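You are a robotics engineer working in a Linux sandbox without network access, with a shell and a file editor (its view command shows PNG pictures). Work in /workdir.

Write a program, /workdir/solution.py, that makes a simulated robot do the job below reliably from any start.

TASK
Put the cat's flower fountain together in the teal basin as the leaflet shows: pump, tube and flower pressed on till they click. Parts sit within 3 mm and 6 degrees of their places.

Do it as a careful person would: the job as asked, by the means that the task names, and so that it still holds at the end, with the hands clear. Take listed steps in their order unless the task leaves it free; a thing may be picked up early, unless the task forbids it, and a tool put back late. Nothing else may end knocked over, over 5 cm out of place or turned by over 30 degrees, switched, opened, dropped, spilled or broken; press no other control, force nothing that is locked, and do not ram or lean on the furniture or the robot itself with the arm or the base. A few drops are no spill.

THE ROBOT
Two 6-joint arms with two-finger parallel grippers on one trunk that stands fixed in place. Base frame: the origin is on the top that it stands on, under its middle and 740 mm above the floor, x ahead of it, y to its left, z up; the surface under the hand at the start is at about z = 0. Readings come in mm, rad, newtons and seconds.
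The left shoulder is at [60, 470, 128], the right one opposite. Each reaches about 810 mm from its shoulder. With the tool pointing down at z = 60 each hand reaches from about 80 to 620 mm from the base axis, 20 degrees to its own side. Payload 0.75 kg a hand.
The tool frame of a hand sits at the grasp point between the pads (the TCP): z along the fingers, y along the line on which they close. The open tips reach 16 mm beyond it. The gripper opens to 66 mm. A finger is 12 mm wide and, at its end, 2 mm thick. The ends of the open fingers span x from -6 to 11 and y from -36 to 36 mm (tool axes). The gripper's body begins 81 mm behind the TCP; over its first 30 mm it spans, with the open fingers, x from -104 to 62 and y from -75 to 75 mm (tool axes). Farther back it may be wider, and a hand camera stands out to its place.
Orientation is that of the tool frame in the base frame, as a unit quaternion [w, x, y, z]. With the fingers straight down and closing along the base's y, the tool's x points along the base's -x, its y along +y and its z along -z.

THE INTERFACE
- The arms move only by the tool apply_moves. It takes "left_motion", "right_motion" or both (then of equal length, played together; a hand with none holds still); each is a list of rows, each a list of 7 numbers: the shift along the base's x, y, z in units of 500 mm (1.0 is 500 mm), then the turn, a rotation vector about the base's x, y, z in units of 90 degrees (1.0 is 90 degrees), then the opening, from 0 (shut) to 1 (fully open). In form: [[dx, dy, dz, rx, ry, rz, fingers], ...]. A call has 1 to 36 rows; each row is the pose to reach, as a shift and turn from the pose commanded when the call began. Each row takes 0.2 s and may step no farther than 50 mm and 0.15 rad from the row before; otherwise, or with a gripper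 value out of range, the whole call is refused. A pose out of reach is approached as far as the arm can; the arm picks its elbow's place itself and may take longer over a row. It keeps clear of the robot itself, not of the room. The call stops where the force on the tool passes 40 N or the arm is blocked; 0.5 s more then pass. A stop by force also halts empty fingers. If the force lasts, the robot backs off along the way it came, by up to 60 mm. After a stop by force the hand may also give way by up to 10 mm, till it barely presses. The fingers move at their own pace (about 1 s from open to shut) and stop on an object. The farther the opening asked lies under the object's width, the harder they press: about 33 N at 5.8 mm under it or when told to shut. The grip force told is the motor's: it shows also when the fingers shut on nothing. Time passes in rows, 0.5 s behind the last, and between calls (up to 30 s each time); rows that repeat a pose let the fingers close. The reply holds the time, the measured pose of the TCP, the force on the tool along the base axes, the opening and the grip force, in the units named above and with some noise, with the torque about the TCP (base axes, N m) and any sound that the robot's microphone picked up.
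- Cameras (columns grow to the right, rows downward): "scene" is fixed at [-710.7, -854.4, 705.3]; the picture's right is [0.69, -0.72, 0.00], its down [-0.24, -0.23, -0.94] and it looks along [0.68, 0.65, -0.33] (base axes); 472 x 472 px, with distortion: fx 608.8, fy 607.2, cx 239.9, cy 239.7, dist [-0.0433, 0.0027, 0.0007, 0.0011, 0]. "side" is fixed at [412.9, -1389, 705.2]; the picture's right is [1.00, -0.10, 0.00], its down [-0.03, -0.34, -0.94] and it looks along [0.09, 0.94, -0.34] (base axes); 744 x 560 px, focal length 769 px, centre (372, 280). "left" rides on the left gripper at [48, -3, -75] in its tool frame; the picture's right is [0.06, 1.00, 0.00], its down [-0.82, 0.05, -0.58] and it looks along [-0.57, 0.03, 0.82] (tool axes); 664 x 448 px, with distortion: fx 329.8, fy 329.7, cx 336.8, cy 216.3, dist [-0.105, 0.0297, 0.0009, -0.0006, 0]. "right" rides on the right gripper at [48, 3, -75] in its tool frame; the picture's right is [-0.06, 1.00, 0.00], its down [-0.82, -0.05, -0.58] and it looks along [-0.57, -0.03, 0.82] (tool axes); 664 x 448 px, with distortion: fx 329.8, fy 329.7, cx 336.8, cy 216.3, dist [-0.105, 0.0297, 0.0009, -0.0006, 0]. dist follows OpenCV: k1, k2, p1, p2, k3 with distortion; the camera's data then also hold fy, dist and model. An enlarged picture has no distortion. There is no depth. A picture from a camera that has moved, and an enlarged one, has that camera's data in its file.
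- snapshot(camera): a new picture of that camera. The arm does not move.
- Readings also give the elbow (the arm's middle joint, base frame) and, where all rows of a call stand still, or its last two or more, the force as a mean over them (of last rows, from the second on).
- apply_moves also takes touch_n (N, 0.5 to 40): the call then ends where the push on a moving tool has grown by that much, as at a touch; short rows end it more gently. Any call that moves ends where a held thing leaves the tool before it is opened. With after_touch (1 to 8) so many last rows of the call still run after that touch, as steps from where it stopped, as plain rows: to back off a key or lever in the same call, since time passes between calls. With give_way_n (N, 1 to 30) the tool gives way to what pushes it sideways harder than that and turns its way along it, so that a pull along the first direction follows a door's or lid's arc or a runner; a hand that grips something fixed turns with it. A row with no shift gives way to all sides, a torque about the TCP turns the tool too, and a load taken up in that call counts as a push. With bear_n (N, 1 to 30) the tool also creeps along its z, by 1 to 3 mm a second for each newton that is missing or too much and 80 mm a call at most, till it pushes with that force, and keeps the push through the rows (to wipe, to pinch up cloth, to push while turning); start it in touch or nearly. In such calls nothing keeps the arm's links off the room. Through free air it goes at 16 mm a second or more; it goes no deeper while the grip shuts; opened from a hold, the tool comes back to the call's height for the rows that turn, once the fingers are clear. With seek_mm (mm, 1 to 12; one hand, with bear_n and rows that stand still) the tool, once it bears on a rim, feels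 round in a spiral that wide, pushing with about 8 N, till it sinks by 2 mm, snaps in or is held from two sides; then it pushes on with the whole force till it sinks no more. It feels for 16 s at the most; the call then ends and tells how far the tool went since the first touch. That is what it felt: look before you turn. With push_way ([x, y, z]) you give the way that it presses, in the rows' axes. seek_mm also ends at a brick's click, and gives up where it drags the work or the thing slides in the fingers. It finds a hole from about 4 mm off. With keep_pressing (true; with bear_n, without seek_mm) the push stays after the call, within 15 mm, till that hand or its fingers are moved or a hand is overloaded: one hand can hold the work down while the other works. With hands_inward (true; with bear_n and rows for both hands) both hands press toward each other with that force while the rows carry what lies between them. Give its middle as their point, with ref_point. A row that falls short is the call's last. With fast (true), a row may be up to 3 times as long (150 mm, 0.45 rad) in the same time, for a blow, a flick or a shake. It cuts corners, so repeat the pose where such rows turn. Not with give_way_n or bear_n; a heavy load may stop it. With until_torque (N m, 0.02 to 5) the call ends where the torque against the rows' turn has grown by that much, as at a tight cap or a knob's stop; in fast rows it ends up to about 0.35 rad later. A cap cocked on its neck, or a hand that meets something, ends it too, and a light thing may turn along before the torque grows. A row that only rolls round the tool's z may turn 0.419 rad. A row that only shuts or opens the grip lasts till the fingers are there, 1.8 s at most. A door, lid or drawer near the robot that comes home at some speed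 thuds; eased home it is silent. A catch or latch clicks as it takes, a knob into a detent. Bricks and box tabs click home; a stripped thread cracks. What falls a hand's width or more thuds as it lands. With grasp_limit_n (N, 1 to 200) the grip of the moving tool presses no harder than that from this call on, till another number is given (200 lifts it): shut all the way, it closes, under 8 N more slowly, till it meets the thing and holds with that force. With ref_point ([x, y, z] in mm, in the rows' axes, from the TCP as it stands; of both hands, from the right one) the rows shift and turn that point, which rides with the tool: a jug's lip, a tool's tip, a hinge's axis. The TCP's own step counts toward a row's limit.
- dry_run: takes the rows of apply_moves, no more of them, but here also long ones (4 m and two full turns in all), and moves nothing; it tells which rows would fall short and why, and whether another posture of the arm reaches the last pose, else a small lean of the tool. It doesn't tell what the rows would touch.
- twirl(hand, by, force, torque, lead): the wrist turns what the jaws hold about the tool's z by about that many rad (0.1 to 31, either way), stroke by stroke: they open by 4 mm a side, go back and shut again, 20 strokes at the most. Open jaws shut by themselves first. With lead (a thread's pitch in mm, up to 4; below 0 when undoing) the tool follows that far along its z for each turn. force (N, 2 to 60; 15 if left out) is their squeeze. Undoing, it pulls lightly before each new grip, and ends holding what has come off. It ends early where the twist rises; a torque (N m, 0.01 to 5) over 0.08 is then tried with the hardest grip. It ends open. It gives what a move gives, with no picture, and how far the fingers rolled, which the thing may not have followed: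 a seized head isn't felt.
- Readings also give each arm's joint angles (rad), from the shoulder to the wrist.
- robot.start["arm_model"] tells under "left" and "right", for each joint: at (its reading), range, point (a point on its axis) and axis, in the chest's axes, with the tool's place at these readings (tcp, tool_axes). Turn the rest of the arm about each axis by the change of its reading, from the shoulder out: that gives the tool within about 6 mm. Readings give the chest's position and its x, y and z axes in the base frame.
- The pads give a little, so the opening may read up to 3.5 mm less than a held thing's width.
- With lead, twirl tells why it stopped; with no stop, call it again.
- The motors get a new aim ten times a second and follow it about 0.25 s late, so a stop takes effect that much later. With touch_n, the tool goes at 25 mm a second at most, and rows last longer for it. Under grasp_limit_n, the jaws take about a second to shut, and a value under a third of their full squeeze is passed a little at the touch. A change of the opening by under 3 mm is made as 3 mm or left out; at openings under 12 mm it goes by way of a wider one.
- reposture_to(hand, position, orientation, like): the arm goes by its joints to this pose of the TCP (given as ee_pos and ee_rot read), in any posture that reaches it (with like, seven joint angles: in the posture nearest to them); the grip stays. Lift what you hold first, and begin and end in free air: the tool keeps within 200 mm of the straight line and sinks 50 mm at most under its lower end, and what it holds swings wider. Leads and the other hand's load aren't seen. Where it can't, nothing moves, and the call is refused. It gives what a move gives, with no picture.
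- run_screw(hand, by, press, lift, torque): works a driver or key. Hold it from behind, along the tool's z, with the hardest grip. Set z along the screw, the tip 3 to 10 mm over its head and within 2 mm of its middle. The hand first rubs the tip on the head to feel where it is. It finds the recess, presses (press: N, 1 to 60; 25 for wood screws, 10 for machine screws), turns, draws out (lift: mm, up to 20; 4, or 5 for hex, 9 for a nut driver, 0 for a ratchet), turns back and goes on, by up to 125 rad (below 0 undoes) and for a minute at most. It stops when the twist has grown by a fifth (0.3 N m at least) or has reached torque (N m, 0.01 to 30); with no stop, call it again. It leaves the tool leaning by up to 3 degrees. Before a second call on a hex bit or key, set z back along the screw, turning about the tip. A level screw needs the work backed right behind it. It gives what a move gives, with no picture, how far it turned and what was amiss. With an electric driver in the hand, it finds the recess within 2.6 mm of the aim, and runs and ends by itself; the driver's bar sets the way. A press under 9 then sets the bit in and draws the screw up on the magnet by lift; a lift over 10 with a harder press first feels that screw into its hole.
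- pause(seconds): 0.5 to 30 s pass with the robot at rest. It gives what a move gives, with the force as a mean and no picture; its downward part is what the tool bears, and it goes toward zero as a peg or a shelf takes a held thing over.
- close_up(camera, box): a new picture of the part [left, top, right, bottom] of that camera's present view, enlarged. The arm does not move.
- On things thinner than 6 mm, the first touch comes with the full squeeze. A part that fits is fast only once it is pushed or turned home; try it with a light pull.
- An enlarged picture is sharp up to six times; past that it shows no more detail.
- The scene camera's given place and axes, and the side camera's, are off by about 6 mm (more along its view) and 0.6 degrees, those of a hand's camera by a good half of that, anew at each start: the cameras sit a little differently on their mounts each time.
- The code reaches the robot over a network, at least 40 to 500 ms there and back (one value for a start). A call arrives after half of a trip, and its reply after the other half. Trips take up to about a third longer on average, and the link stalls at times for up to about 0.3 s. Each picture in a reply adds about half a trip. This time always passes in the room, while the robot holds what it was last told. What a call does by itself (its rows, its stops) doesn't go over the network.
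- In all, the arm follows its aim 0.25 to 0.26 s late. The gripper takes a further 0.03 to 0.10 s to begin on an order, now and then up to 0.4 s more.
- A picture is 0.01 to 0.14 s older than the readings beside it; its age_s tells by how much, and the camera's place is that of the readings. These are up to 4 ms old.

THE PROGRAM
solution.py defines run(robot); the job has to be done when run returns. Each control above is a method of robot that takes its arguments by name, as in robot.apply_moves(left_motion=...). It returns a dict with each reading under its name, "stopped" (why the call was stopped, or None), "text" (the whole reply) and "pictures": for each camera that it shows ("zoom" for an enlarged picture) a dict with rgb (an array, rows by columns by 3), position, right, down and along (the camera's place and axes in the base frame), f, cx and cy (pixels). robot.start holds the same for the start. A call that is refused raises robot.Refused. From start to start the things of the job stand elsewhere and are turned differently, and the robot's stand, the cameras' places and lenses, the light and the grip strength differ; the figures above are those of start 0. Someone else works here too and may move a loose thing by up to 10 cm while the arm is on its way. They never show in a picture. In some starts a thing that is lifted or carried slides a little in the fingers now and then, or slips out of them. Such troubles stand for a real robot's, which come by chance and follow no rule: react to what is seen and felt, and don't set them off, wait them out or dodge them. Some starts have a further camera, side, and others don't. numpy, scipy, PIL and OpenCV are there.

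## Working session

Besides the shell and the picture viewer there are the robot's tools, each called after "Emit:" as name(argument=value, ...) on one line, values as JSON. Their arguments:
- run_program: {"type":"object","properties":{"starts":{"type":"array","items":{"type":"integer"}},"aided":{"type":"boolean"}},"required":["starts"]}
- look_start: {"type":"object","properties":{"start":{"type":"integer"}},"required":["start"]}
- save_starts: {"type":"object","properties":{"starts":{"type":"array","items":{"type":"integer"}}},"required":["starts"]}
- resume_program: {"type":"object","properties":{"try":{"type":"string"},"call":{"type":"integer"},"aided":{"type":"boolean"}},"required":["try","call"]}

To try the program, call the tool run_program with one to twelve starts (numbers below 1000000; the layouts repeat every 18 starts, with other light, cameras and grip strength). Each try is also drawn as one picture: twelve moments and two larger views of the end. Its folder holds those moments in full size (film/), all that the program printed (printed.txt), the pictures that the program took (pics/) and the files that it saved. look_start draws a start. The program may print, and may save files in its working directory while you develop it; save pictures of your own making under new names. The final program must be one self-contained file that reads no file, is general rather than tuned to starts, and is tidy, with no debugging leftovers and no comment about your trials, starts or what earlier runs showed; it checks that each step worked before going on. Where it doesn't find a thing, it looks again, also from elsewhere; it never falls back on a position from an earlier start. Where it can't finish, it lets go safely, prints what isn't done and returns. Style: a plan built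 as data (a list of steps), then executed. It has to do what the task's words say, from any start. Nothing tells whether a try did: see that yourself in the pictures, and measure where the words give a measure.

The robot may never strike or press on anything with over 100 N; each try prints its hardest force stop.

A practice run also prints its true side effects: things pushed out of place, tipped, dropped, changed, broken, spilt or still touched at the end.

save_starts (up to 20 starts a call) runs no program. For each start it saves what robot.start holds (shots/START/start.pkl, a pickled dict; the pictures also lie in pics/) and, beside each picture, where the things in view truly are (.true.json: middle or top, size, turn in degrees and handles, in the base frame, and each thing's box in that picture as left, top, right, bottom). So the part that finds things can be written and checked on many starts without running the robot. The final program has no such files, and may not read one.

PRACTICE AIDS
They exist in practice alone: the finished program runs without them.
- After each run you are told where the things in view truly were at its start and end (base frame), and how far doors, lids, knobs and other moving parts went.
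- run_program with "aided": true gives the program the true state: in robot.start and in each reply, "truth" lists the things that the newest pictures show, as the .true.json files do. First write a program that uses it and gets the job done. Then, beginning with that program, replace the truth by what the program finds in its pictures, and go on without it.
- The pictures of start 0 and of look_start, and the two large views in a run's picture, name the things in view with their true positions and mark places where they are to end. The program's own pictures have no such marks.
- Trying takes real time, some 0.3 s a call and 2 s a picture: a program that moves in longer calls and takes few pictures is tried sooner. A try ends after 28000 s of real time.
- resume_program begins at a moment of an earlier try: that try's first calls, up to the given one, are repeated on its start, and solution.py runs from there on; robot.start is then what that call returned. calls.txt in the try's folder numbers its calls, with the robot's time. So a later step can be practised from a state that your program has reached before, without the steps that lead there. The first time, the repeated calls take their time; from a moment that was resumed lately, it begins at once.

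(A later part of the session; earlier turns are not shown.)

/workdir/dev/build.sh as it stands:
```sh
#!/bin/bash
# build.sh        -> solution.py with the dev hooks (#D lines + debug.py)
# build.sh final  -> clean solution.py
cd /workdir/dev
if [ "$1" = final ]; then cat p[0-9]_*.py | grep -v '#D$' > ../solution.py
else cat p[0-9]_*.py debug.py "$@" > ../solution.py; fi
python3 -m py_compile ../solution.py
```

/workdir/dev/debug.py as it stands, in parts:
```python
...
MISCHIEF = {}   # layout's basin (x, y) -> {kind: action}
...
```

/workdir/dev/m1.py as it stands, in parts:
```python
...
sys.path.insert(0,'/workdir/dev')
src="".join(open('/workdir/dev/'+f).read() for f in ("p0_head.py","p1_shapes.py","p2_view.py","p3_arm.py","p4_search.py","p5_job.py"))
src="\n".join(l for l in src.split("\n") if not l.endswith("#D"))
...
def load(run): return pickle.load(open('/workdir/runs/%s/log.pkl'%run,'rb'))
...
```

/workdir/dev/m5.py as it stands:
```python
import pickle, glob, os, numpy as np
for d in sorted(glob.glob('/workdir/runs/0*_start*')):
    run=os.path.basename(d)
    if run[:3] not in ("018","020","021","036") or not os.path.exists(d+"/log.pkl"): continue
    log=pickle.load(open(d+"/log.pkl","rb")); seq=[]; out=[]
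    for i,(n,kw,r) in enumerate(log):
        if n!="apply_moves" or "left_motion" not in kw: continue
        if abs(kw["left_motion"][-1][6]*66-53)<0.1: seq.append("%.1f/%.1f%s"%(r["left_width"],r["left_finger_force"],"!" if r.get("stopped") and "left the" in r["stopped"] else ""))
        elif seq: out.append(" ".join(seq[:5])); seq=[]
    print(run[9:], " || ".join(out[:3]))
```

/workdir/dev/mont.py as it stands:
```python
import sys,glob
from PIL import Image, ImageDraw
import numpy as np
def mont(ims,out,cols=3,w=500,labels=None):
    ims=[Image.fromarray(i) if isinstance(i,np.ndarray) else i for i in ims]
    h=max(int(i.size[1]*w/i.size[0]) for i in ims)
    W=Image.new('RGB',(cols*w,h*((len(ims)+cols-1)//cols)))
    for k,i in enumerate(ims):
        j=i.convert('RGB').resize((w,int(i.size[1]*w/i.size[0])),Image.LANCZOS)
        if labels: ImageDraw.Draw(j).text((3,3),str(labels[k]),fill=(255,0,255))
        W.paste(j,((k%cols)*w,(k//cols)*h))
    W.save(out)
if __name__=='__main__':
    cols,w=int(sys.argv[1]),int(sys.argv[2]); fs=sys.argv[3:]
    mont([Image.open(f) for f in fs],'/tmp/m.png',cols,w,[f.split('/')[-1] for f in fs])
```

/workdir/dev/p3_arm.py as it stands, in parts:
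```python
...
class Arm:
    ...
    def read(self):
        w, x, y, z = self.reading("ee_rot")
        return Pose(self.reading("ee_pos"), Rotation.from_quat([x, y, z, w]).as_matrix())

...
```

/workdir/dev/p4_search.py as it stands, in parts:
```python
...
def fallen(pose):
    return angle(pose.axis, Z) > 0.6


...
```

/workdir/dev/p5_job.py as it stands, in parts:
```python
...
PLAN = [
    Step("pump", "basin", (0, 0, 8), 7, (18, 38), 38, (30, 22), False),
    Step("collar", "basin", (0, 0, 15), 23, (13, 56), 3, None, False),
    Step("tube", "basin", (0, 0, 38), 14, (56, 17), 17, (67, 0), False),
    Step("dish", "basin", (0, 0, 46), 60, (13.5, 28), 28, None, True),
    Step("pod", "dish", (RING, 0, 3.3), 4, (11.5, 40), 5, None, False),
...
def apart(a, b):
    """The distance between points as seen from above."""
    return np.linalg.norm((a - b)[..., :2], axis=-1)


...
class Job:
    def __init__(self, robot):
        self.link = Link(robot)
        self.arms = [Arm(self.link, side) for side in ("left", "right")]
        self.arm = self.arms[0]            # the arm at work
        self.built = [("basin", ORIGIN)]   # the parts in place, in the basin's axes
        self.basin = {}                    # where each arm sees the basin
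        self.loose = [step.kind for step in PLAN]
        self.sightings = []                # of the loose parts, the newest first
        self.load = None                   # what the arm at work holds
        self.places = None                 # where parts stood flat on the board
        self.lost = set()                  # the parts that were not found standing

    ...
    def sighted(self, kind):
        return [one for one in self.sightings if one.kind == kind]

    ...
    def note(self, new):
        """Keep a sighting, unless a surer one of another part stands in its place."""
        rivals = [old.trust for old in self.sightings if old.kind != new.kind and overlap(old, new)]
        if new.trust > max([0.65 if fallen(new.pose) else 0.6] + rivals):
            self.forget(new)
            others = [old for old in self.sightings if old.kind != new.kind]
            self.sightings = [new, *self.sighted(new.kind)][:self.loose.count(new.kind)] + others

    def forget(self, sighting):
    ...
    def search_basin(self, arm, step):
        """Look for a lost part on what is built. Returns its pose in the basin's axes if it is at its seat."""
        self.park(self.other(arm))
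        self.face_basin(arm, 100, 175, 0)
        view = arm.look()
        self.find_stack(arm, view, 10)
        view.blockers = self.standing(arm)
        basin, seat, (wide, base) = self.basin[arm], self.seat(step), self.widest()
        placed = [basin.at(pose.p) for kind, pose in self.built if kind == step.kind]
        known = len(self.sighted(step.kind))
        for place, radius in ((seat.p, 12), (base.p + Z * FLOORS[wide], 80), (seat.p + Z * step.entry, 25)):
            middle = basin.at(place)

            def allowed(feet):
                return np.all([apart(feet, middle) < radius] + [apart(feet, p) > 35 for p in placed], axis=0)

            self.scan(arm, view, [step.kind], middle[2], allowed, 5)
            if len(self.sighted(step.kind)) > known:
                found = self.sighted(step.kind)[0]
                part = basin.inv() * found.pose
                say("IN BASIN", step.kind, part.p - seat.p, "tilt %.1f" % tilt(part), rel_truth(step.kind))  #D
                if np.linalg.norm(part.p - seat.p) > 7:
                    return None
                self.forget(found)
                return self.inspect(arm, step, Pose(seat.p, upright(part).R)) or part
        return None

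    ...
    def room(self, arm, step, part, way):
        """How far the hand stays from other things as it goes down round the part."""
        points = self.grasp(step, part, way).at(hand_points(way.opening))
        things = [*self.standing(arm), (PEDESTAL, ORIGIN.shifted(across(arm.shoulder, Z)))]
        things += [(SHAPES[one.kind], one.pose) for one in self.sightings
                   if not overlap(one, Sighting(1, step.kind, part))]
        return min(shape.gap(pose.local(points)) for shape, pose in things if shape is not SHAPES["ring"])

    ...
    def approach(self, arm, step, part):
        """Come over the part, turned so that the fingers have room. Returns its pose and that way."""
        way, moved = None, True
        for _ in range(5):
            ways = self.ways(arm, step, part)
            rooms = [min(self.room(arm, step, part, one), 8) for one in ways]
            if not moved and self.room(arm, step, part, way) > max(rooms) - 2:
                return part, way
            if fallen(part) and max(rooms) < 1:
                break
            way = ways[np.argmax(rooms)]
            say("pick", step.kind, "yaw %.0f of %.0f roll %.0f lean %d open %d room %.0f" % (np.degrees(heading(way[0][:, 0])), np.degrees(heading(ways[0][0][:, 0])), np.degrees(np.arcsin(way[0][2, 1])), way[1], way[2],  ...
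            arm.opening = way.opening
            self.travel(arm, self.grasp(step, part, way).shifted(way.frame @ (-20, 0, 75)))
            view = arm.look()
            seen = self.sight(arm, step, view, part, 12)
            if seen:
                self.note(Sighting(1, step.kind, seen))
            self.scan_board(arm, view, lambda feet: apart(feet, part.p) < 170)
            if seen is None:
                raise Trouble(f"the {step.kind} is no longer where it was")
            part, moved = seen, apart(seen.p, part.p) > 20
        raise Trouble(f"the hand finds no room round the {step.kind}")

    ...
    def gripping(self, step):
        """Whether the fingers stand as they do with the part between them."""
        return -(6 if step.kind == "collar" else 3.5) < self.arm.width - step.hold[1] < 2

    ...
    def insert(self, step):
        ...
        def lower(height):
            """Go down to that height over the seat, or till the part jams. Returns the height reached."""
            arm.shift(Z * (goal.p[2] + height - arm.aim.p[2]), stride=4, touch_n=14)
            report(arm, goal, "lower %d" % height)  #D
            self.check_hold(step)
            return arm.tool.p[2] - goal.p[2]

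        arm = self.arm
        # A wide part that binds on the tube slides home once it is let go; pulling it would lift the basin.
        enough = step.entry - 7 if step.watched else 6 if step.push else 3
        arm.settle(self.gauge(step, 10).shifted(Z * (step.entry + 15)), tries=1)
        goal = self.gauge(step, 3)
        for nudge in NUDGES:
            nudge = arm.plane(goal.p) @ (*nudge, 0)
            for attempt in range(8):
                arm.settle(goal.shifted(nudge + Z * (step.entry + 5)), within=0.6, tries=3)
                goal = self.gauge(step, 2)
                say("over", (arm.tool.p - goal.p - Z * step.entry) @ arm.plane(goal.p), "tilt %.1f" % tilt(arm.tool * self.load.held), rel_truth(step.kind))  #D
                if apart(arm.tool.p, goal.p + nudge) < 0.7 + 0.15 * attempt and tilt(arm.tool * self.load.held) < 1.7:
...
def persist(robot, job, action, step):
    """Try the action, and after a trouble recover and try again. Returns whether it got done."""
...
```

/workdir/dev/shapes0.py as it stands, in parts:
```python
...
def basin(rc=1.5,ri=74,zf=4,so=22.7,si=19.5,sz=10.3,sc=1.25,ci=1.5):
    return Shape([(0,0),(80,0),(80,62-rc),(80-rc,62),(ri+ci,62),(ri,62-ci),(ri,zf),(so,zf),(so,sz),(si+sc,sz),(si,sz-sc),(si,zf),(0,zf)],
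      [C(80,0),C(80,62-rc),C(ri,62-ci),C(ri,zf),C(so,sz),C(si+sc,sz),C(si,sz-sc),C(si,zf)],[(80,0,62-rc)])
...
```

```bash
cd /workdir/dev; python3 - <<'EOF'
p=open('p5_job.py').read()
def rep(a,b):
    global p
    assert p.count(a)==1,(a,p.count(a))
    p=p.replace(a,b)
rep('''        """Keep a sighting, unless a surer one of another part stands in its place."""
''','''        """Keep a sighting, unless another part is surer to stand there, or this one far surer to stand elsewhere."""
''')
rep('''            others = [old for old in self.sightings if old.kind != new.kind]
            self.sightings = [new, *self.sighted(new.kind)][:self.loose.count(new.kind)] + others
''','''            same = sorted([new, *self.sighted(new.kind)], key=lambda one: one.trust < new.trust + 0.2)
            others = [old for old in self.sightings if old.kind != new.kind]
            self.sightings = same[:self.loose.count(new.kind)] + others
''')
rep('''                found = self.sighted(step.kind)[0]
''','''                found = min(self.sighted(step.kind), key=lambda one: apart(one.pose.p, middle))
''')
rep('''        self.sightings = []                # of the loose parts, the newest first
''','''        self.sightings = []                # of the loose parts
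''')
rep('''        # A wide part that binds on the tube slides home once it is let go; pulling it would lift the basin.
        enough = step.entry - 7 if step.watched else 6 if step.push else 3
''','''        # A part that binds on the pump or the tube slides home once it is let go; a pull would lift the basin.
        enough = 6 if step.push else max(step.entry - 7, 3)
''')
rep('''            if fallen(part) and max(rooms) < 1:
''','''            if fallen(part) and max(rooms, default=0) < 1:
''')
rep('''            if not moved and self.room(arm, step, part, way) > max(rooms) - 2:
                return part, way
            if fallen(part) and max(rooms, default=0) < 1:
                break
''','''            if fallen(part) and max(rooms, default=0) < 1:
                break
            if not moved and self.room(arm, step, part, way) > max(rooms) - 2:
                return part, way
''')
open('p5_job.py','w').write(p)
EOF
cat > e_mis.py <<'EOF'


MISCHIEF.update({(212, 41): {"tube": -0.6}, (260, 14): {"flower": -0.7}, (248, 10): {"tube": -0.9}, (226, 13): {"flower": -1.0, "tube": -0.4}})
EOF
./build.sh e_mis.py
```

```text
(no output)
```

Emit:
run_program(starts=[142,141,140,150], aided=true)

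```text
start 142: the program ran to its end; ended at 452 s after 318 calls; force stops 0; side effects: none; picture: runs/038_start142/film.png
truly, at the start (base frame, mm): fountain basin middle [212.0, 41.0, 39.0], turned -97.0 degrees; foam collar middle [237.0, 184.0, 19.0], turned -97.0 degrees; filter dish middle [345.0, 299.0, 18.0], turned -97.0 degrees; charcoal pod middle [123.0, -71.0, 15.0], turned -97.0 degrees; charcoal pod middle [198.0, -100.0, 15.0], turned -97.0 degrees; drinking disc middle [277.0, -241.0, 21.0], turned -97.0 degrees; fountain pump middle [153.0, 172.0, 30.0], turned -97.0 degrees; riser tube middle [173.0, 243.0, 42.0], turned -97.0 degrees; flower spout middle [123.0, -161.0, 24.0], turned -97.0 degrees; flower fountain board middle [254.0, 36.0, 12.0], turned -97.0 degrees; flower fountain leaflet middle [602.0, 409.0, 133.0], turned -94.0 degrees; resin cartridge middle [372.0, -155.0, -142.0], turned -90.0 degrees
truly, at the end (base frame, mm): fountain basin middle [212.0, 41.0, 39.0], turned -97.0 degrees; foam collar middle [212.0, 42.0, 34.0], turned -80.0 degrees; filter dish middle [345.0, 299.0, 18.0], turned -97.0 degrees; charcoal pod middle [123.0, -71.0, 15.0], turned -97.0 degrees; charcoal pod middle [198.0, -100.0, 15.0], turned -97.0 degrees; drinking disc middle [277.0, -241.0, 21.0], turned -97.0 degrees; fountain pump middle [212.0, 41.0, 38.0], turned -98.0 degrees; riser tube middle [25.0, 60.0, 9.0], turned -117.0 degrees; flower spout middle [123.0, -161.0, 24.0], turned -97.0 degrees; green t-shirt middle [311.0, -452.0, 32.0], its own corners (two of the hem, then the upper outer ends) [[315.0, -531.0, 1.0], [307.0, -459.0, 1.0], [409.0, -403.0, 1.0], [234.0, -507.0, 1.0]], the middle of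 its top edge [333.0, -368.0, 5.0], 20% lying open; flower fountain board middle [254.0, 36.0, 12.0], turned -97.0 degrees; water purifier board middle [260.0, 120.0, -168.0], turned -90.0 degrees; resin cartridge middle [372.0, -155.0, -142.0], turned -90.0 degrees
At the tube: rehearsed drop
At the tube: the tube was not found
At the tube: the hand finds no room round the tube
At the tube: the hand could not be lined up with the tube
At the tube: the hand finds no room round the tube
At the tube: the hand could not be lined up with the tube
Not done: tube, dish, pod, pod, disc, flower

start 141: the program ran to its end; ended at 875 s after 406 calls; force stops 0; side effects: none; picture: runs/038_start141/film.png
truly, at the start (base frame, mm): fountain basin middle [260.0, 14.0, 39.0], turned -91.0 degrees; foam collar middle [270.0, 158.0, 19.0], turned -91.0 degrees; filter dish middle [365.0, 284.0, 18.0], turned -91.0 degrees; charcoal pod middle [184.0, -107.0, 15.0], turned -91.0 degrees; charcoal pod middle [262.0, -128.0, 15.0], turned -91.0 degrees; drinking disc middle [356.0, -260.0, 21.0], turned -91.0 degrees; fountain pump middle [189.0, 137.0, 30.0], turned -91.0 degrees; riser tube middle [201.0, 210.0, 42.0], turned -91.0 degrees; flower spout middle [194.0, -197.0, 24.0], turned -91.0 degrees; flower fountain board middle [302.0, 13.0, 12.0], turned -91.0 degrees; water purifier board middle [310.0, 70.0, -168.0], turned -90.0 degrees; flower fountain leaflet middle [662.0, 356.0, 133.0], turned -92.0 degrees
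truly, at the end (base frame, mm): fountain basin middle [260.0, 13.0, 39.0], turned -91.0 degrees; foam collar middle [261.0, 13.0, 34.0], turned -92.0 degrees; filter dish middle [261.0, 13.0, 64.0], turned -93.0 degrees; charcoal pod middle [258.0, -30.0, 64.0], turned -93.0 degrees; charcoal pod middle [263.0, 56.0, 64.0], turned -92.0 degrees; drinking disc middle [260.0, 12.0, 86.0], turned -92.0 degrees; fountain pump middle [260.0, 13.0, 38.0], turned -91.0 degrees; riser tube middle [260.0, 13.0, 80.0], turned -88.0 degrees; flower spout middle [68.0, -338.0, 17.0], turned 111.0 degrees; green t-shirt middle [361.0, -502.0, 32.0], its own corners (two of the hem, then the upper outer ends) [[365.0, -581.0, 1.0], [357.0, -509.0, 1.0], [459.0, -453.0, 1.0], [284.0, -557.0, 1.0]], the middle of its top edge [383.0, -418.0, 5.0], 20% lying open; flower fountain leaflet middle [662.0, 356.0, 133.0], turned -92.0 degrees; flower fountain board middle [302.0, 13.0, 12.0], turned -91.0 degrees
At the flower: rehearsed drop
At the flower: the flower was not found
At the flower: the flower was not found
Not done: flower

start 140: the program ran to its end; ended at 793 s after 419 calls; force stops 0; side effects: none; picture: runs/038_start140/film.png
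truly, at the start (base frame, mm): fountain basin middle [248.0, 10.0, 39.0], turned -90.0 degrees; foam collar middle [255.0, 155.0, 19.0], turned -90.0 degrees; filter dish middle [348.0, 282.0, 18.0], turned -90.0 degrees; charcoal pod middle [175.0, -112.0, 15.0], turned -90.0 degrees; charcoal pod middle [253.0, -132.0, 15.0], turned -90.0 degrees; drinking disc middle [349.0, -262.0, 21.0], turned -90.0 degrees; fountain pump middle [174.0, 132.0, 30.0], turned -90.0 degrees; riser tube middle [185.0, 205.0, 42.0], turned -90.0 degrees; flower spout middle [186.0, -202.0, 24.0], turned -90.0 degrees; flower fountain board middle [290.0, 10.0, 12.0], turned -90.0 degrees; flower fountain leaflet middle [644.0, 367.0, 133.0], turned -88.0 degrees
truly, at the end (base frame, mm): fountain basin middle [248.0, 10.0, 39.0], turned -90.0 degrees; foam collar middle [249.0, 9.0, 34.0], turned -89.0 degrees; filter dish middle [248.0, 10.0, 64.0], turned -89.0 degrees; charcoal pod middle [249.0, -33.0, 64.0], turned -92.0 degrees; charcoal pod middle [247.0, 53.0, 64.0], turned -95.0 degrees; drinking disc middle [248.0, 10.0, 86.0], turned -93.0 degrees; fountain pump middle [248.0, 10.0, 38.0], turned -81.0 degrees; riser tube middle [248.0, 10.0, 80.0], turned 127.0 degrees; flower spout middle [248.0, 10.0, 119.0], turned -95.0 degrees; green t-shirt middle [361.0, -502.0, 32.0], its own corners (two of the hem, then the upper outer ends) [[365.0, -581.0, 1.0], [357.0, -509.0, 1.0], [459.0, -453.0, 1.0], [284.0, -557.0, 1.0]], the middle of its top edge [383.0, -418.0, 5.0], 20% lying open; flower fountain leaflet middle [644.0, 367.0, 133.0], turned -88.0 degrees; flower fountain board middle [290.0, 10.0, 12.0], turned -90.0 degrees
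At the tube: rehearsed drop
At the tube: the tube was not found
The fountain is put together.

start 150: the program ran to its end; ended at 813 s after 490 calls; force stops 0; side effects: none; picture: runs/038_start150/film.png
truly, at the start (base frame, mm): fountain basin middle [226.0, 13.0, 39.0], turned -91.0 degrees; foam collar middle [235.0, 158.0, 19.0], turned -91.0 degrees; filter dish middle [329.0, 284.0, 18.0], turned -91.0 degrees; charcoal pod middle [151.0, -108.0, 15.0], turned -91.0 degrees; charcoal pod middle [229.0, -129.0, 15.0], turned -91.0 degrees; drinking disc middle [323.0, -260.0, 21.0], turned -91.0 degrees; fountain pump middle [153.0, 136.0, 30.0], turned -91.0 degrees; riser tube middle [165.0, 209.0, 42.0], turned -91.0 degrees; flower spout middle [161.0, -198.0, 24.0], turned -91.0 degrees; flower fountain board middle [268.0, 13.0, 12.0], turned -91.0 degrees; resin cartridge middle [372.0, -155.0, -142.0], turned -90.0 degrees; flower fountain leaflet middle [578.0, 410.0, 133.0], turned -88.0 degrees; filter base middle [316.0, 120.0, -141.0], turned -90.0 degrees; filter housing middle [368.0, 392.0, -110.0], turned -90.0 degrees; green t-shirt middle [311.0, -452.0, 32.0], its own corners (two of the hem, then the upper outer ends) [[315.0, -531.0, 1.0], [307.0, -459.0, 1.0], [409.0, -403.0, 1.0], [234.0, -507.0, 1.0]], the middle of its top edge [333.0, -368.0, 5.0], 20% lying open; water purifier board middle [260.0, 120.0, -168.0], turned -90.0 degrees
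truly, at the end (base frame, mm): fountain basin middle [226.0, 13.0, 39.0], turned -91.0 degrees; foam collar middle [226.0, 13.0, 34.0], turned -98.0 degrees; filter dish middle [226.0, 13.0, 64.0], turned -91.0 degrees; charcoal pod middle [228.0, 55.0, 64.0], turned -91.0 degrees; charcoal pod middle [225.0, -31.0, 64.0], turned -90.0 degrees; drinking disc middle [226.0, 13.0, 86.0], turned -92.0 degrees; fountain pump middle [226.0, 13.0, 38.0], turned -97.0 degrees; riser tube middle [226.0, 13.0, 80.0], turned -86.0 degrees; flower spout middle [226.0, 13.0, 119.0], turned -100.0 degrees; green t-shirt middle [311.0, -452.0, 32.0], its own corners (two of the hem, then the upper outer ends) [[315.0, -531.0, 1.0], [307.0, -459.0, 1.0], [409.0, -403.0, 1.0], [234.0, -507.0, 1.0]], the middle of its top edge [333.0, -368.0, 5.0], 20% lying open; flower fountain leaflet middle [578.0, 410.0, 133.0], turned -88.0 degrees; filter housing middle [368.0, 392.0, -110.0], turned -90.0 degrees; flower fountain board middle [268.0, 13.0, 12.0], turned -91.0 degrees; resin cartridge middle [372.0, -155.0, -142.0], turned -90.0 degrees
truly, parts that move: brown carton back bottom flap turns from 90 (shut) to 0 (open) degrees: 0 at the start, 0 to 0 on the way, 0 at the end; brown carton left bottom flap turns from 90 (shut) to 0 (open) degrees: 0 at the start, 0 to 0 on the way, 0 at the end
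At the collar: the part is not seen where it should be
At the collar: the part is not seen where it should be
At the collar: the collar is no longer where it was
At the collar: the collar is no longer where it was
At the tube: rehearsed drop
At the flower: rehearsed drop
The fountain is put together.
```

```bash
cd /workdir; cd runs; grep "TROUBLE" 038_start141/log.txt | cut -c1-200; sed -n '/rehearsed/,$p' 038_start141/log.txt | grep "spot" | cut -c1-170 | head; cd ../dev; sed -i 's/("018","020","021","036")/("038",)/' m5.py; python3 m5.py; grep "TROUBLE" ../runs/038_start150/log.txt | cut -c1-200; python3 - <<'EOF'
import pickle,cv2,numpy as np
log=pickle.load(open('/workdir/runs/038_start141/log.pkl','rb'))
n=0
for i,(nm,kw,r) in enumerate(log):
    if i>250 and nm=='snapshot':
        t=[t for t in r.get('truth',[]) if 'spout' in t['name']]
        if t and t[0]['centre'][0]<100:
            print(i,kw,{k:v for k,v in t[0].items() if k!='name'})
            if n<4: cv2.imwrite('/tmp/f%d.png'%n,r['pictures'][kw['camera']]['rgb'][:,:,::-1])
            n+=1
            if n>3: break
EOF
python3 mont.py 2 660 /tmp/f0.png /tmp/f1.png /tmp/f2.png /tmp/f3.png
```

```text
259 TROUBLE flower rehearsed drop [([-192.0, -351.0, -22.0], [-16.0, 51.0], 145)]
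331 TROUBLE flower the flower was not found [([-192.0, -351.0, -22.0], [-16.0, 51.0], 145)]
404 TROUBLE flower the flower was not found [([-192.0, -351.0, -22.0], [-16.0, 51.0], 145)]
140 53.2/0.5 53.2/0.6 53.2/0.7 53.2/0.1 53.2/0.9
141 52.8/0.5! 52.8/0.5 52.8/0.8 52.8/0.9 52.8/0.8
142 52.5/0.6! 52.5/0.4 52.5/0.2 52.5/1.1 52.5/0.8
150 51.5/1.7! 53.4/0.7 53.1/0.0 53.1/0.1 53.1/0.0 || 53.1/0.0! 53.4/0.5 53.4/0.1 53.4/0.0 53.4/0.0 || 49.9/1.6! 53.4/0.6 53.4/0.5 53.4/0.8 53.4/0.6
 94 TROUBLE collar the part is not seen where it should be [([8.0, 148.0, -20.0], [8.0, 30.0], 0)]
132 TROUBLE collar the part is not seen where it should be [([6.0, 150.0, -20.0], [8.0, 30.0], 0)]
163 TROUBLE collar the collar is no longer where it was [([-51.0, 149.0, -20.0], [8.0, 30.0], 0)]
169 TROUBLE collar the collar is no longer where it was [([-51.0, 149.0, -20.0], [8.0, 30.0], 0)]
225 TROUBLE tube rehearsed drop [([-61.0, 196.0, 3.0], [8.0, 76.0], 0)]
440 TROUBLE flower rehearsed drop [([-66.0, -210.0, -15.0], [8.0, 40.0], 0)]
259 {'camera': 'right'} {'centre': [68.0, -338.0, 17.0], 'size': [54.0, 54.0, 32.0], 'yaw': 111.0, 'tilt': 145, 'foot_top_z': [-16.0, 51.0]}
264 {'camera': 'right'} {'centre': [68.0, -338.0, 17.0], 'size': [54.0, 54.0, 32.0], 'yaw': 111.0, 'tilt': 145, 'foot_top_z': [-16.0, 51.0]}
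269 {'camera': 'left'} {'centre': [68.0, -338.0, 17.0], 'size': [54.0, 54.0, 32.0], 'yaw': 111.0, 'tilt': 145, 'foot_top_z': [-16.0, 51.0]}
274 {'camera': 'right'} {'centre': [68.0, -338.0, 17.0], 'size': [54.0, 54.0, 32.0], 'yaw': 111.0, 'tilt': 145, 'foot_top_z': [-16.0, 51.0]}
```

View /tmp/m.png

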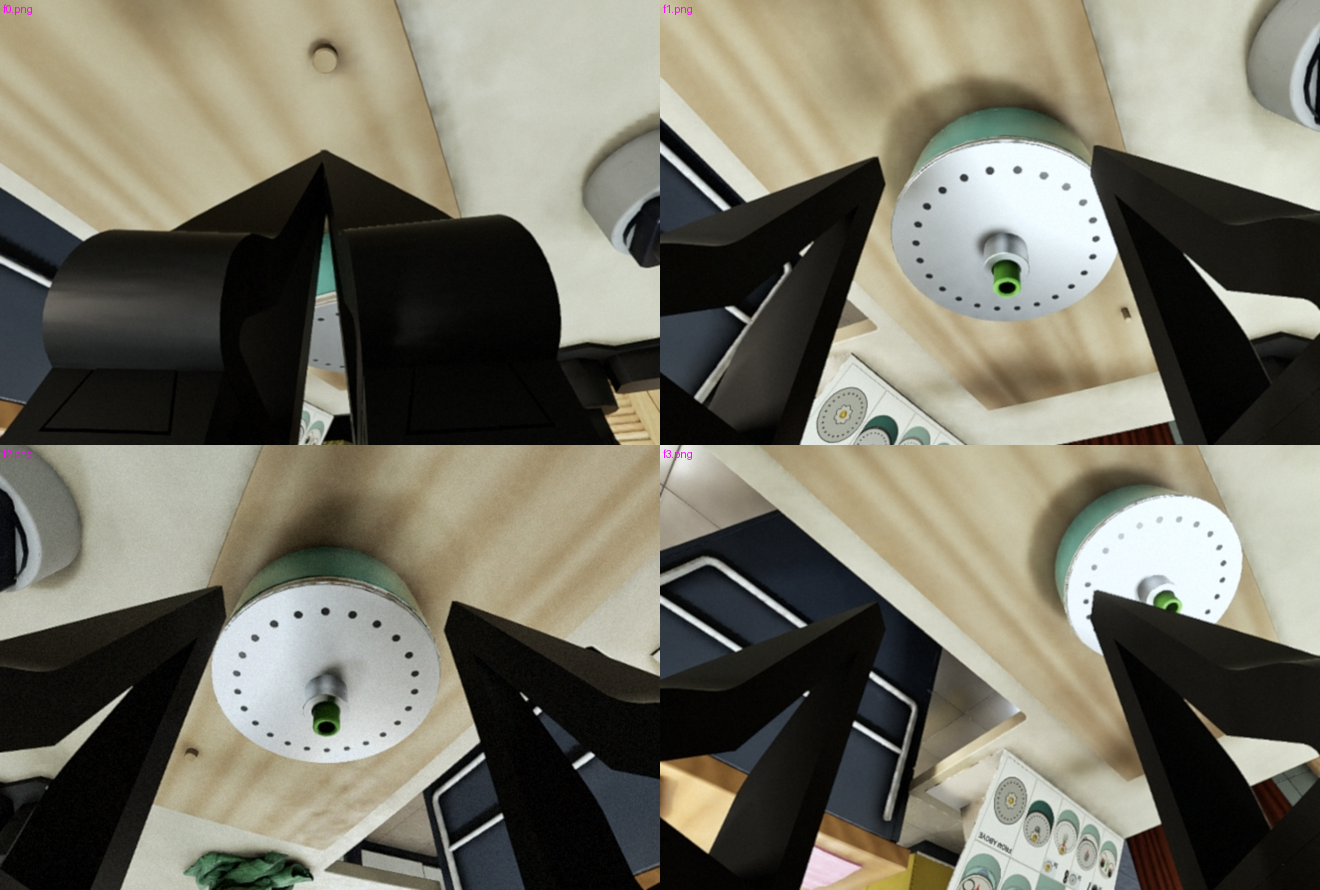

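```bash
cd /workdir/dev; sed -i 's/return -(6 if step.kind == "collar" else 3.5)/return -(8 if step.kind == "collar" else 3.5)/' p5_job.py; cat > e_collar.py <<'EOF'


def assemble(robot):
    job = Job(robot)
    for step in [PLAN[0], PLAN[1]._replace(squeeze=5)]:
        if not persist(robot, job, job.do, step):
            break
EOF
./build.sh e_collar.py
```

```text
(no output)
```

Emit:
run_program(starts=[150,146,131,114,138,149], aided=true)

```text
start 150: the program ran to its end; ended at 143 s after 90 calls; force stops 0; side effects: none; picture: runs/039_start150/film.png
truly, at the start (base frame, mm): fountain basin middle [226.0, 13.0, 39.0], turned -91.0 degrees; foam collar middle [235.0, 158.0, 19.0], turned -91.0 degrees; filter dish middle [329.0, 284.0, 18.0], turned -91.0 degrees; charcoal pod middle [151.0, -108.0, 15.0], turned -91.0 degrees; charcoal pod middle [229.0, -129.0, 15.0], turned -91.0 degrees; drinking disc middle [323.0, -260.0, 21.0], turned -91.0 degrees; fountain pump middle [153.0, 136.0, 30.0], turned -91.0 degrees; riser tube middle [165.0, 209.0, 42.0], turned -91.0 degrees; flower spout middle [161.0, -198.0, 24.0], turned -91.0 degrees; flower fountain board middle [268.0, 13.0, 12.0], turned -91.0 degrees; resin cartridge middle [372.0, -155.0, -142.0], turned -90.0 degrees; flower fountain leaflet middle [578.0, 410.0, 133.0], turned -88.0 degrees; filter base middle [316.0, 120.0, -141.0], turned -90.0 degrees; filter housing middle [368.0, 392.0, -110.0], turned -90.0 degrees; green t-shirt middle [311.0, -452.0, 32.0], its own corners (two of the hem, then the upper outer ends) [[315.0, -531.0, 1.0], [307.0, -459.0, 1.0], [409.0, -403.0, 1.0], [234.0, -507.0, 1.0]], the middle of its top edge [333.0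, -368.0, 5.0], 20% lying open; water purifier board middle [260.0, 120.0, -168.0], turned -90.0 degrees
truly, at the end (base frame, mm): fountain basin middle [226.0, 13.0, 39.0], turned -91.0 degrees; foam collar middle [226.0, 14.0, 34.0], turned -89.0 degrees; filter dish middle [329.0, 284.0, 18.0], turned -91.0 degrees; charcoal pod middle [151.0, -108.0, 15.0], turned -91.0 degrees; charcoal pod middle [229.0, -129.0, 15.0], turned -91.0 degrees; drinking disc middle [323.0, -260.0, 21.0], turned -91.0 degrees; fountain pump middle [226.0, 13.0, 38.0], turned -93.0 degrees; riser tube middle [165.0, 209.0, 42.0], turned -91.0 degrees; flower spout middle [161.0, -198.0, 24.0], turned -91.0 degrees; flower fountain board middle [268.0, 13.0, 12.0], turned -91.0 degrees; green t-shirt middle [311.0, -452.0, 32.0], its own corners (two of the hem, then the upper outer ends) [[315.0, -531.0, 1.0], [307.0, -459.0, 1.0], [409.0, -403.0, 1.0], [234.0, -507.0, 1.0]], the middle of its top edge [333.0, -368.0, 5.0], 20% lying open; filter base middle [316.0, 120.0, -141.0], turned -90.0 degrees; water purifier board middle [260.0, 120.0, -168.0], turned -90.0 degrees; resin cartridge middle [372.0, -155.0, -142.0], turned -90.0 degrees; brown carton left bottom flap middle [355.0, 20.0, -284.0], turned to 0.0 degrees (shut 90.0, open 0.0); packing board middle [260.0, 120.0, -296.0], turned 90.0 degrees
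truly, parts that move: brown carton back bottom flap turns from 90 (shut) to 0 (open) degrees: 0 at the start, 0 to 0 on the way, 0 at the end; brown carton left bottom flap turns from 90 (shut) to 0 (open) degrees: 0 at the start, 0 to 0 on the way, 0 at the end

start 146: the program ran to its end; ended at 190 s after 134 calls; force stops 0; side effects: none; picture: runs/039_start146/film.png
truly, at the start (base frame, mm): fountain basin middle [236.0, 54.0, 39.0], turned -95.0 degrees; foam collar middle [257.0, 198.0, 19.0], turned -95.0 degrees; filter dish middle [361.0, 316.0, 18.0], turned -95.0 degrees; charcoal pod middle [152.0, -60.0, 15.0], turned -95.0 degrees; charcoal pod middle [227.0, -88.0, 15.0], turned -95.0 degrees; drinking disc middle [311.0, -226.0, 21.0], turned -95.0 degrees; fountain pump middle [174.0, 182.0, 30.0], turned -95.0 degrees; riser tube middle [192.0, 254.0, 42.0], turned -95.0 degrees; flower spout middle [154.0, -151.0, 24.0], turned -95.0 degrees; flower fountain board middle [278.0, 50.0, 12.0], turned -95.0 degrees; flower fountain leaflet middle [589.0, 416.0, 133.0], turned -93.0 degrees; resin cartridge middle [372.0, -155.0, -142.0], turned -90.0 degrees; filter base middle [316.0, 120.0, -141.0], turned -90.0 degrees; green t-shirt middle [311.0, -452.0, 32.0], its own corners (two of the hem, then the upper outer ends) [[315.0, -531.0, 1.0], [307.0, -459.0, 1.0], [409.0, -403.0, 1.0], [234.0, -507.0, 1.0]], the middle of its top edge [333.0, -368.0, 5.0], 20% lying open; water purifier board middle [260.0, 120.0, -168.0], turned -90.0 degrees
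truly, at the end (base frame, mm): fountain basin middle [236.0, 54.0, 39.0], turned -95.0 degrees; foam collar middle [237.0, 54.0, 34.0], turned -80.0 degrees; filter dish middle [361.0, 316.0, 18.0], turned -95.0 degrees; charcoal pod middle [152.0, -61.0, 15.0], turned -95.0 degrees; charcoal pod middle [227.0, -88.0, 15.0], turned -95.0 degrees; drinking disc middle [311.0, -226.0, 21.0], turned -95.0 degrees; fountain pump middle [236.0, 54.0, 38.0], turned -96.0 degrees; riser tube middle [192.0, 254.0, 42.0], turned -95.0 degrees; flower spout middle [154.0, -151.0, 24.0], turned -95.0 degrees; flower fountain board middle [278.0, 50.0, 12.0], turned -95.0 degrees; green t-shirt middle [311.0, -452.0, 32.0], its own corners (two of the hem, then the upper outer ends) [[315.0, -531.0, 1.0], [307.0, -459.0, 1.0], [409.0, -403.0, 1.0], [234.0, -507.0, 1.0]], the middle of its top edge [333.0, -368.0, 5.0], 20% lying open; filter base middle [316.0, 120.0, -141.0], turned -90.0 degrees; water purifier board middle [260.0, 120.0, -168.0], turned -90.0 degrees; resin cartridge middle [372.0, -155.0, -142.0], turned -90.0 degrees; brown carton left bottom flap middle [355.0, 20.0, -284.0], turned to 0.0 degrees (shut 90.0, open 0.0); packing board middle [260.0, 120.0, -296.0], turned 90.0 degrees
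truly, parts that move: brown carton back bottom flap turns from 90 (shut) to 0 (open) degrees: 0 at the start, 0 to 0 on the way, 0 at the end; brown carton front bottom flap turns from 90 (shut) to 0 (open) degrees: 0 at the start, 0 to 0 on the way, 0 at the end; brown carton left bottom flap turns from 90 (shut) to 0 (open) degrees: 0 at the start, 0 to 0 on the way, 0 at the end
At the collar: the part is not seen where it should be

start 131: the program ran to its end; ended at 167 s after 112 calls; force stops 0; side effects: none; picture: runs/039_start131/film.png
truly, at the start (base frame, mm): fountain basin middle [271.0, 17.0, 39.0], turned -97.0 degrees; foam collar middle [294.0, 160.0, 19.0], turned -97.0 degrees; filter dish middle [401.0, 276.0, 18.0], turned -97.0 degrees; charcoal pod middle [183.0, -96.0, 15.0], turned -97.0 degrees; charcoal pod middle [259.0, -125.0, 15.0], turned -97.0 degrees; drinking disc middle [339.0, -265.0, 21.0], turned -97.0 degrees; fountain pump middle [211.0, 147.0, 30.0], turned -97.0 degrees; riser tube middle [230.0, 218.0, 42.0], turned -97.0 degrees; flower spout middle [184.0, -186.0, 24.0], turned -97.0 degrees; flower fountain board middle [312.0, 12.0, 12.0], turned -97.0 degrees; flower fountain leaflet middle [635.0, 360.0, 133.0], turned -86.0 degrees
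truly, at the end (base frame, mm): fountain basin middle [270.0, 17.0, 39.0], turned -97.0 degrees; foam collar middle [270.0, 18.0, 34.0], turned -77.0 degrees; filter dish middle [401.0, 276.0, 18.0], turned -97.0 degrees; charcoal pod middle [183.0, -96.0, 15.0], turned -97.0 degrees; charcoal pod middle [259.0, -125.0, 15.0], turned -97.0 degrees; drinking disc middle [339.0, -265.0, 21.0], turned -97.0 degrees; fountain pump middle [270.0, 17.0, 38.0], turned -98.0 degrees; riser tube middle [230.0, 218.0, 42.0], turned -97.0 degrees; flower spout middle [184.0, -186.0, 24.0], turned -97.0 degrees; flower fountain board middle [312.0, 12.0, 12.0], turned -97.0 degrees; green t-shirt middle [361.0, -502.0, 32.0], its own corners (two of the hem, then the upper outer ends) [[365.0, -581.0, 1.0], [357.0, -509.0, 1.0], [459.0, -453.0, 1.0], [284.0, -557.0, 1.0]], the middle of its top edge [383.0, -418.0, 5.0], 20% lying open

start 114: the program ran to its end; ended at 148 s after 88 calls; force stops 0; side effects: none; picture: runs/039_start114/film.png
truly, at the start (base frame, mm): fountain basin middle [226.0, 13.0, 39.0], turned -91.0 degrees; foam collar middle [235.0, 158.0, 19.0], turned -91.0 degrees; filter dish middle [329.0, 284.0, 18.0], turned -91.0 degrees; charcoal pod middle [151.0, -108.0, 15.0], turned -91.0 degrees; charcoal pod middle [229.0, -129.0, 15.0], turned -91.0 degrees; drinking disc middle [323.0, -260.0, 21.0], turned -91.0 degrees; fountain pump middle [153.0, 136.0, 30.0], turned -91.0 degrees; riser tube middle [165.0, 209.0, 42.0], turned -91.0 degrees; flower spout middle [161.0, -198.0, 24.0], turned -91.0 degrees; flower fountain board middle [268.0, 13.0, 12.0], turned -91.0 degrees; green t-shirt middle [311.0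, -452.0, 32.0], its own corners (two of the hem, then the upper outer ends) [[315.0, -531.0, 1.0], [307.0, -459.0, 1.0], [409.0, -403.0, 1.0], [234.0, -507.0, 1.0]], the middle of its top edge [333.0, -368.0, 5.0], 20% lying open; flower fountain leaflet middle [578.0, 410.0, 133.0], turned -88.0 degrees
truly, at the end (base frame, mm): fountain basin middle [226.0, 13.0, 39.0], turned -91.0 degrees; foam collar middle [226.0, 14.0, 34.0], turned -99.0 degrees; filter dish middle [329.0, 284.0, 18.0], turned -91.0 degrees; charcoal pod middle [151.0, -108.0, 15.0], turned -91.0 degrees; charcoal pod middle [229.0, -129.0, 15.0], turned -91.0 degrees; drinking disc middle [323.0, -260.0, 21.0], turned -91.0 degrees; fountain pump middle [226.0, 13.0, 38.0], turned -97.0 degrees; riser tube middle [165.0, 209.0, 42.0], turned -91.0 degrees; flower spout middle [161.0, -198.0, 24.0], turned -91.0 degrees; flower fountain board middle [268.0, 13.0, 12.0], turned -91.0 degrees; green t-shirt middle [311.0, -452.0, 32.0], its own corners (two of the hem, then the upper outer ends) [[315.0, -531.0, 1.0], [307.0, -459.0, 1.0], [409.0, -403.0, 1.0], [234.0, -507.0, 1.0]], the middle of its top edge [333.0, -368.0, 5.0], 20% lying open

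start 138: the program ran to its end; ended at 139 s after 87 calls; force stops 0; side effects: none; picture: runs/039_start138/film.png
truly, at the start (base frame, mm): fountain basin middle [271.0, -13.0, 39.0], turned -88.0 degrees; foam collar middle [273.0, 132.0, 19.0], turned -88.0 degrees; filter dish middle [361.0, 263.0, 18.0], turned -88.0 degrees; charcoal pod middle [201.0, -137.0, 15.0], turned -88.0 degrees; charcoal pod middle [280.0, -155.0, 15.0], turned -88.0 degrees; drinking disc middle [381.0, -281.0, 21.0], turned -88.0 degrees; fountain pump middle [193.0, 107.0, 30.0], turned -88.0 degrees; riser tube middle [201.0, 180.0, 42.0], turned -88.0 degrees; flower spout middle [216.0, -227.0, 24.0], turned -88.0 degrees; flower fountain board middle [313.0, -11.0, 12.0], turned -88.0 degrees; filter housing middle [418.0, 342.0, -110.0], turned -90.0 degrees; filter base middle [366.0, 70.0, -141.0], turned -90.0 degrees; water purifier board middle [310.0, 70.0, -168.0], turned -90.0 degrees; flower fountain leaflet middle [659.0, 361.0, 133.0], turned -90.0 degrees; resin cartridge middle [422.0, -205.0, -142.0], turned -90.0 degrees; green t-shirt middle [361.0, -502.0, 32.0], its own corners (two of the hem, then the upper outer ends) [[365.0, -581.0, 1.0], [357.0, -509.0, 1.0], [459.0, -453.0, 1.0], [284.0, -557.0, 1.0]], the middle of its top edge [383.0, -418.0, 5.0], 20% lying open
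truly, at the end (base frame, mm): fountain basin middle [271.0, -13.0, 39.0], turned -88.0 degrees; foam collar middle [271.0, -13.0, 34.0], turned -84.0 degrees; filter dish middle [361.0, 263.0, 18.0], turned -88.0 degrees; charcoal pod middle [201.0, -137.0, 15.0], turned -88.0 degrees; charcoal pod middle [280.0, -155.0, 15.0], turned -88.0 degrees; drinking disc middle [381.0, -281.0, 21.0], turned -88.0 degrees; fountain pump middle [271.0, -13.0, 38.0], turned -104.0 degrees; riser tube middle [201.0, 180.0, 42.0], turned -88.0 degrees; flower spout middle [216.0, -227.0, 24.0], turned -88.0 degrees; flower fountain board middle [313.0, -11.0, 12.0], turned -88.0 degrees; green t-shirt middle [361.0, -502.0, 32.0], its own corners (two of the hem, then the upper outer ends) [[365.0, -581.0, 1.0], [357.0, -509.0, 1.0], [459.0, -453.0, 1.0], [284.0, -557.0, 1.0]], the middle of its top edge [383.0, -418.0, 5.0], 20% lying open; filter base middle [366.0, 70.0, -141.0], turned -90.0 degrees; water purifier board middle [310.0, 70.0, -168.0], turned -90.0 degrees; resin cartridge middle [422.0, -205.0, -142.0], turned -90.0 degrees; brown carton left top flap middle [235.0, -30.0, -284.0], turned to 0.0 degrees (shut 90.0, open 0.0); brown carton front top flap middle [231.0, 5.0, -290.0], turned to 0.0 degrees (shut 90.0, open 0.0)
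truly, parts that move: brown carton back top flap turns from 90 (shut) to 0 (open) degrees: 0 at the start, 0 to 0 on the way, 0 at the end; brown carton right top flap turns from 90 (shut) to 0 (open) degrees: -0 at the start, -0 to -0 on the way, -0 at the end; brown carton front top flap turns from 90 (shut) to 0 (open) degrees: 0 at the start, 0 to 0 on the way, 0 at the end; brown carton left top flap turns from 90 (shut) to 0 (open) degrees: 0 at the start, 0 to 0 on the way, 0 at the end

start 149: the program ran to its end; ended at 126 s after 90 calls; force stops 0; side effects: none; picture: runs/039_start149/film.png
truly, at the start (base frame, mm): fountain basin middle [271.0, 17.0, 39.0], turned -97.0 degrees; foam collar middle [294.0, 160.0, 19.0], turned -97.0 degrees; filter dish middle [401.0, 276.0, 18.0], turned -97.0 degrees; charcoal pod middle [183.0, -96.0, 15.0], turned -97.0 degrees; charcoal pod middle [259.0, -125.0, 15.0], turned -97.0 degrees; drinking disc middle [339.0, -265.0, 21.0], turned -97.0 degrees; fountain pump middle [211.0, 147.0, 30.0], turned -97.0 degrees; riser tube middle [230.0, 218.0, 42.0], turned -97.0 degrees; flower spout middle [184.0, -186.0, 24.0], turned -97.0 degrees; flower fountain board middle [312.0, 12.0, 12.0], turned -97.0 degrees; flower fountain leaflet middle [635.0, 360.0, 133.0], turned -86.0 degrees; filter housing middle [418.0, 342.0, -110.0], turned -90.0 degrees; resin cartridge middle [422.0, -205.0, -142.0], turned -90.0 degrees; filter base middle [366.0, 70.0, -141.0], turned -90.0 degrees; water purifier board middle [310.0, 70.0, -168.0], turned -90.0 degrees
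truly, at the end (base frame, mm): fountain basin middle [271.0, 17.0, 39.0], turned -97.0 degrees; foam collar middle [270.0, 18.0, 34.0], turned -76.0 degrees; filter dish middle [401.0, 276.0, 18.0], turned -97.0 degrees; charcoal pod middle [183.0, -96.0, 15.0], turned -97.0 degrees; charcoal pod middle [259.0, -125.0, 15.0], turned -97.0 degrees; drinking disc middle [339.0, -265.0, 21.0], turned -97.0 degrees; fountain pump middle [271.0, 17.0, 38.0], turned -97.0 degrees; riser tube middle [230.0, 218.0, 42.0], turned -97.0 degrees; flower spout middle [184.0, -187.0, 24.0], turned -97.0 degrees; flower fountain board middle [312.0, 12.0, 12.0], turned -97.0 degrees; green t-shirt middle [361.0, -502.0, 32.0], its own corners (two of the hem, then the upper outer ends) [[365.0, -581.0, 1.0], [357.0, -509.0, 1.0], [459.0, -453.0, 1.0], [284.0, -557.0, 1.0]], the middle of its top edge [383.0, -418.0, 5.0], 20% lying open; filter base middle [366.0, 70.0, -141.0], turned -90.0 degrees; water purifier board middle [310.0, 70.0, -168.0], turned -90.0 degrees; resin cartridge middle [422.0, -205.0, -142.0], turned -90.0 degrees; packing board middle [310.0, 70.0, -296.0], turned 90.0 degrees; brown carton left bottom flap middle [405.0, -30.0, -284.0], turned to 0.0 degrees (shut 90.0, open 0.0)
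truly, parts that move: brown carton back bottom flap turns from 90 (shut) to 0 (open) degrees: 0 at the start, 0 to 0 on the way, 0 at the end; brown carton left bottom flap turns from 90 (shut) to 0 (open) degrees: 0 at the start, 0 to 0 on the way, 0 at the end
```

```bash
cd /workdir/dev; sed -i 's/("038",)/("039",)/; s/\*66-53/*66-51/' m5.py; python3 m5.py; cd ../runs; for d in 039_*; do echo $d; sed -n '/pick collar/,$p' $d/log.txt | grep "lower\|STUCK\|TROUBLE\|down" | cut -c1-130; done
```

```text
114 48.3/2.7! 51.1/1.7 50.8/1.1 50.8/0.9 50.8/1.5
131 51.6/1.2! 51.4/8.2 51.2/1.2 51.2/0.4 51.2/0.5
138 51.2/1.7 51.2/1.0 51.2/0.8 51.2/1.0 51.2/0.4
146 49.3/1.0! 49.3/1.4 52.1/0.1 52.1/0.1 52.1/0.1 || 50.8/0.0! 51.3/1.0 51.3/0.9 51.3/0.9 51.3/0.7
149 49.0/2.1! 51.1/0.9 51.1/0.8 51.1/0.6 51.1/0.9
150 48.3/2.4! 50.9/1.0 50.9/0.4 50.9/0.6 50.9/0.6
039_start114
 70 down [0.3 0.4 0.9]
 83 lower 14 [ 0.8 -0.4 16.8] tilt [ 0.5 -0.7 -0.1] F [0.4 0.2 3.9] w 51.3
 84 lower -2 [ 0.7 -0.6  0.7] tilt [ 0.4 -0.6  0.0] F [ 0.3 -0.1  2.7] w 52.0
039_start131
 90 down [ 0.4 -1.8 -0.5]
107 lower 14 [ 0.1 -0.0 14.8] tilt [ 0.6 -0.4  0.1] F [0.6 1.4 1.7] w 52.1
108 lower -2 [ 0.2 -0.2  2.7] tilt [ 0.7 -0.8  0.3] F [0.2 0.8 2.0] w 52.3
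039_start138
 72 down [-0.1  0.6 -0.3]
 82 lower 14 [ 0.7 -0.2 15.7] tilt [ 0.1 -0.0  0.1] F [0.5 0.4 2.5] w 52.4
 83 lower -2 [ 1.0 -0.2  1.1] tilt [-0.1 -0.1  0.5] F [0.0 0.3 2.5] w 52.8
039_start146
 75 down [ 0.5  1.2 -0.1]
 81 TROUBLE collar the part is not seen where it should be [([17.0, 145.0, -20.0], [8.0, 30.0], 0)]
114 down [0.9 0.5 0.3]
129 lower 14 [ 1.2 -0.3 18.4] tilt [ 0.6 -0.5 -0.1] F [-3.3 -0.1  9.2] w 52.4
130 lower -2 [ 1.3 -0.5 13.1] tilt [ 0.6 -0.9 -0.2] F [ 0.3  0.5 -1.7] w 52.6
039_start149
 73 down [ 2.0 -2.2 -0.3]
 85 lower 14 [ 0.2  0.0 14.5] tilt [ 0.4 -0.1  0.2] F [0.7 1.2 2.7] w 52.7
 86 lower -2 [1.3 0.1 4.2] tilt [ 0.3 -0.3  0.4] F [-3.0 -0.6  8.8] w 52.4
039_start150
 73 down [ 2.1  0.9 -0.6]
 85 lower 14 [ 0.1 -0.4 15.8] tilt [ 0.5 -0.5 -0.3] F [0.9 0.2 1.7] w 52.5
 86 lower -2 [ 1.3 -0.3  3.0] tilt [ 0.5 -0.8 -0.4] F [-1.0  0.9  4.7] w 52.8
```

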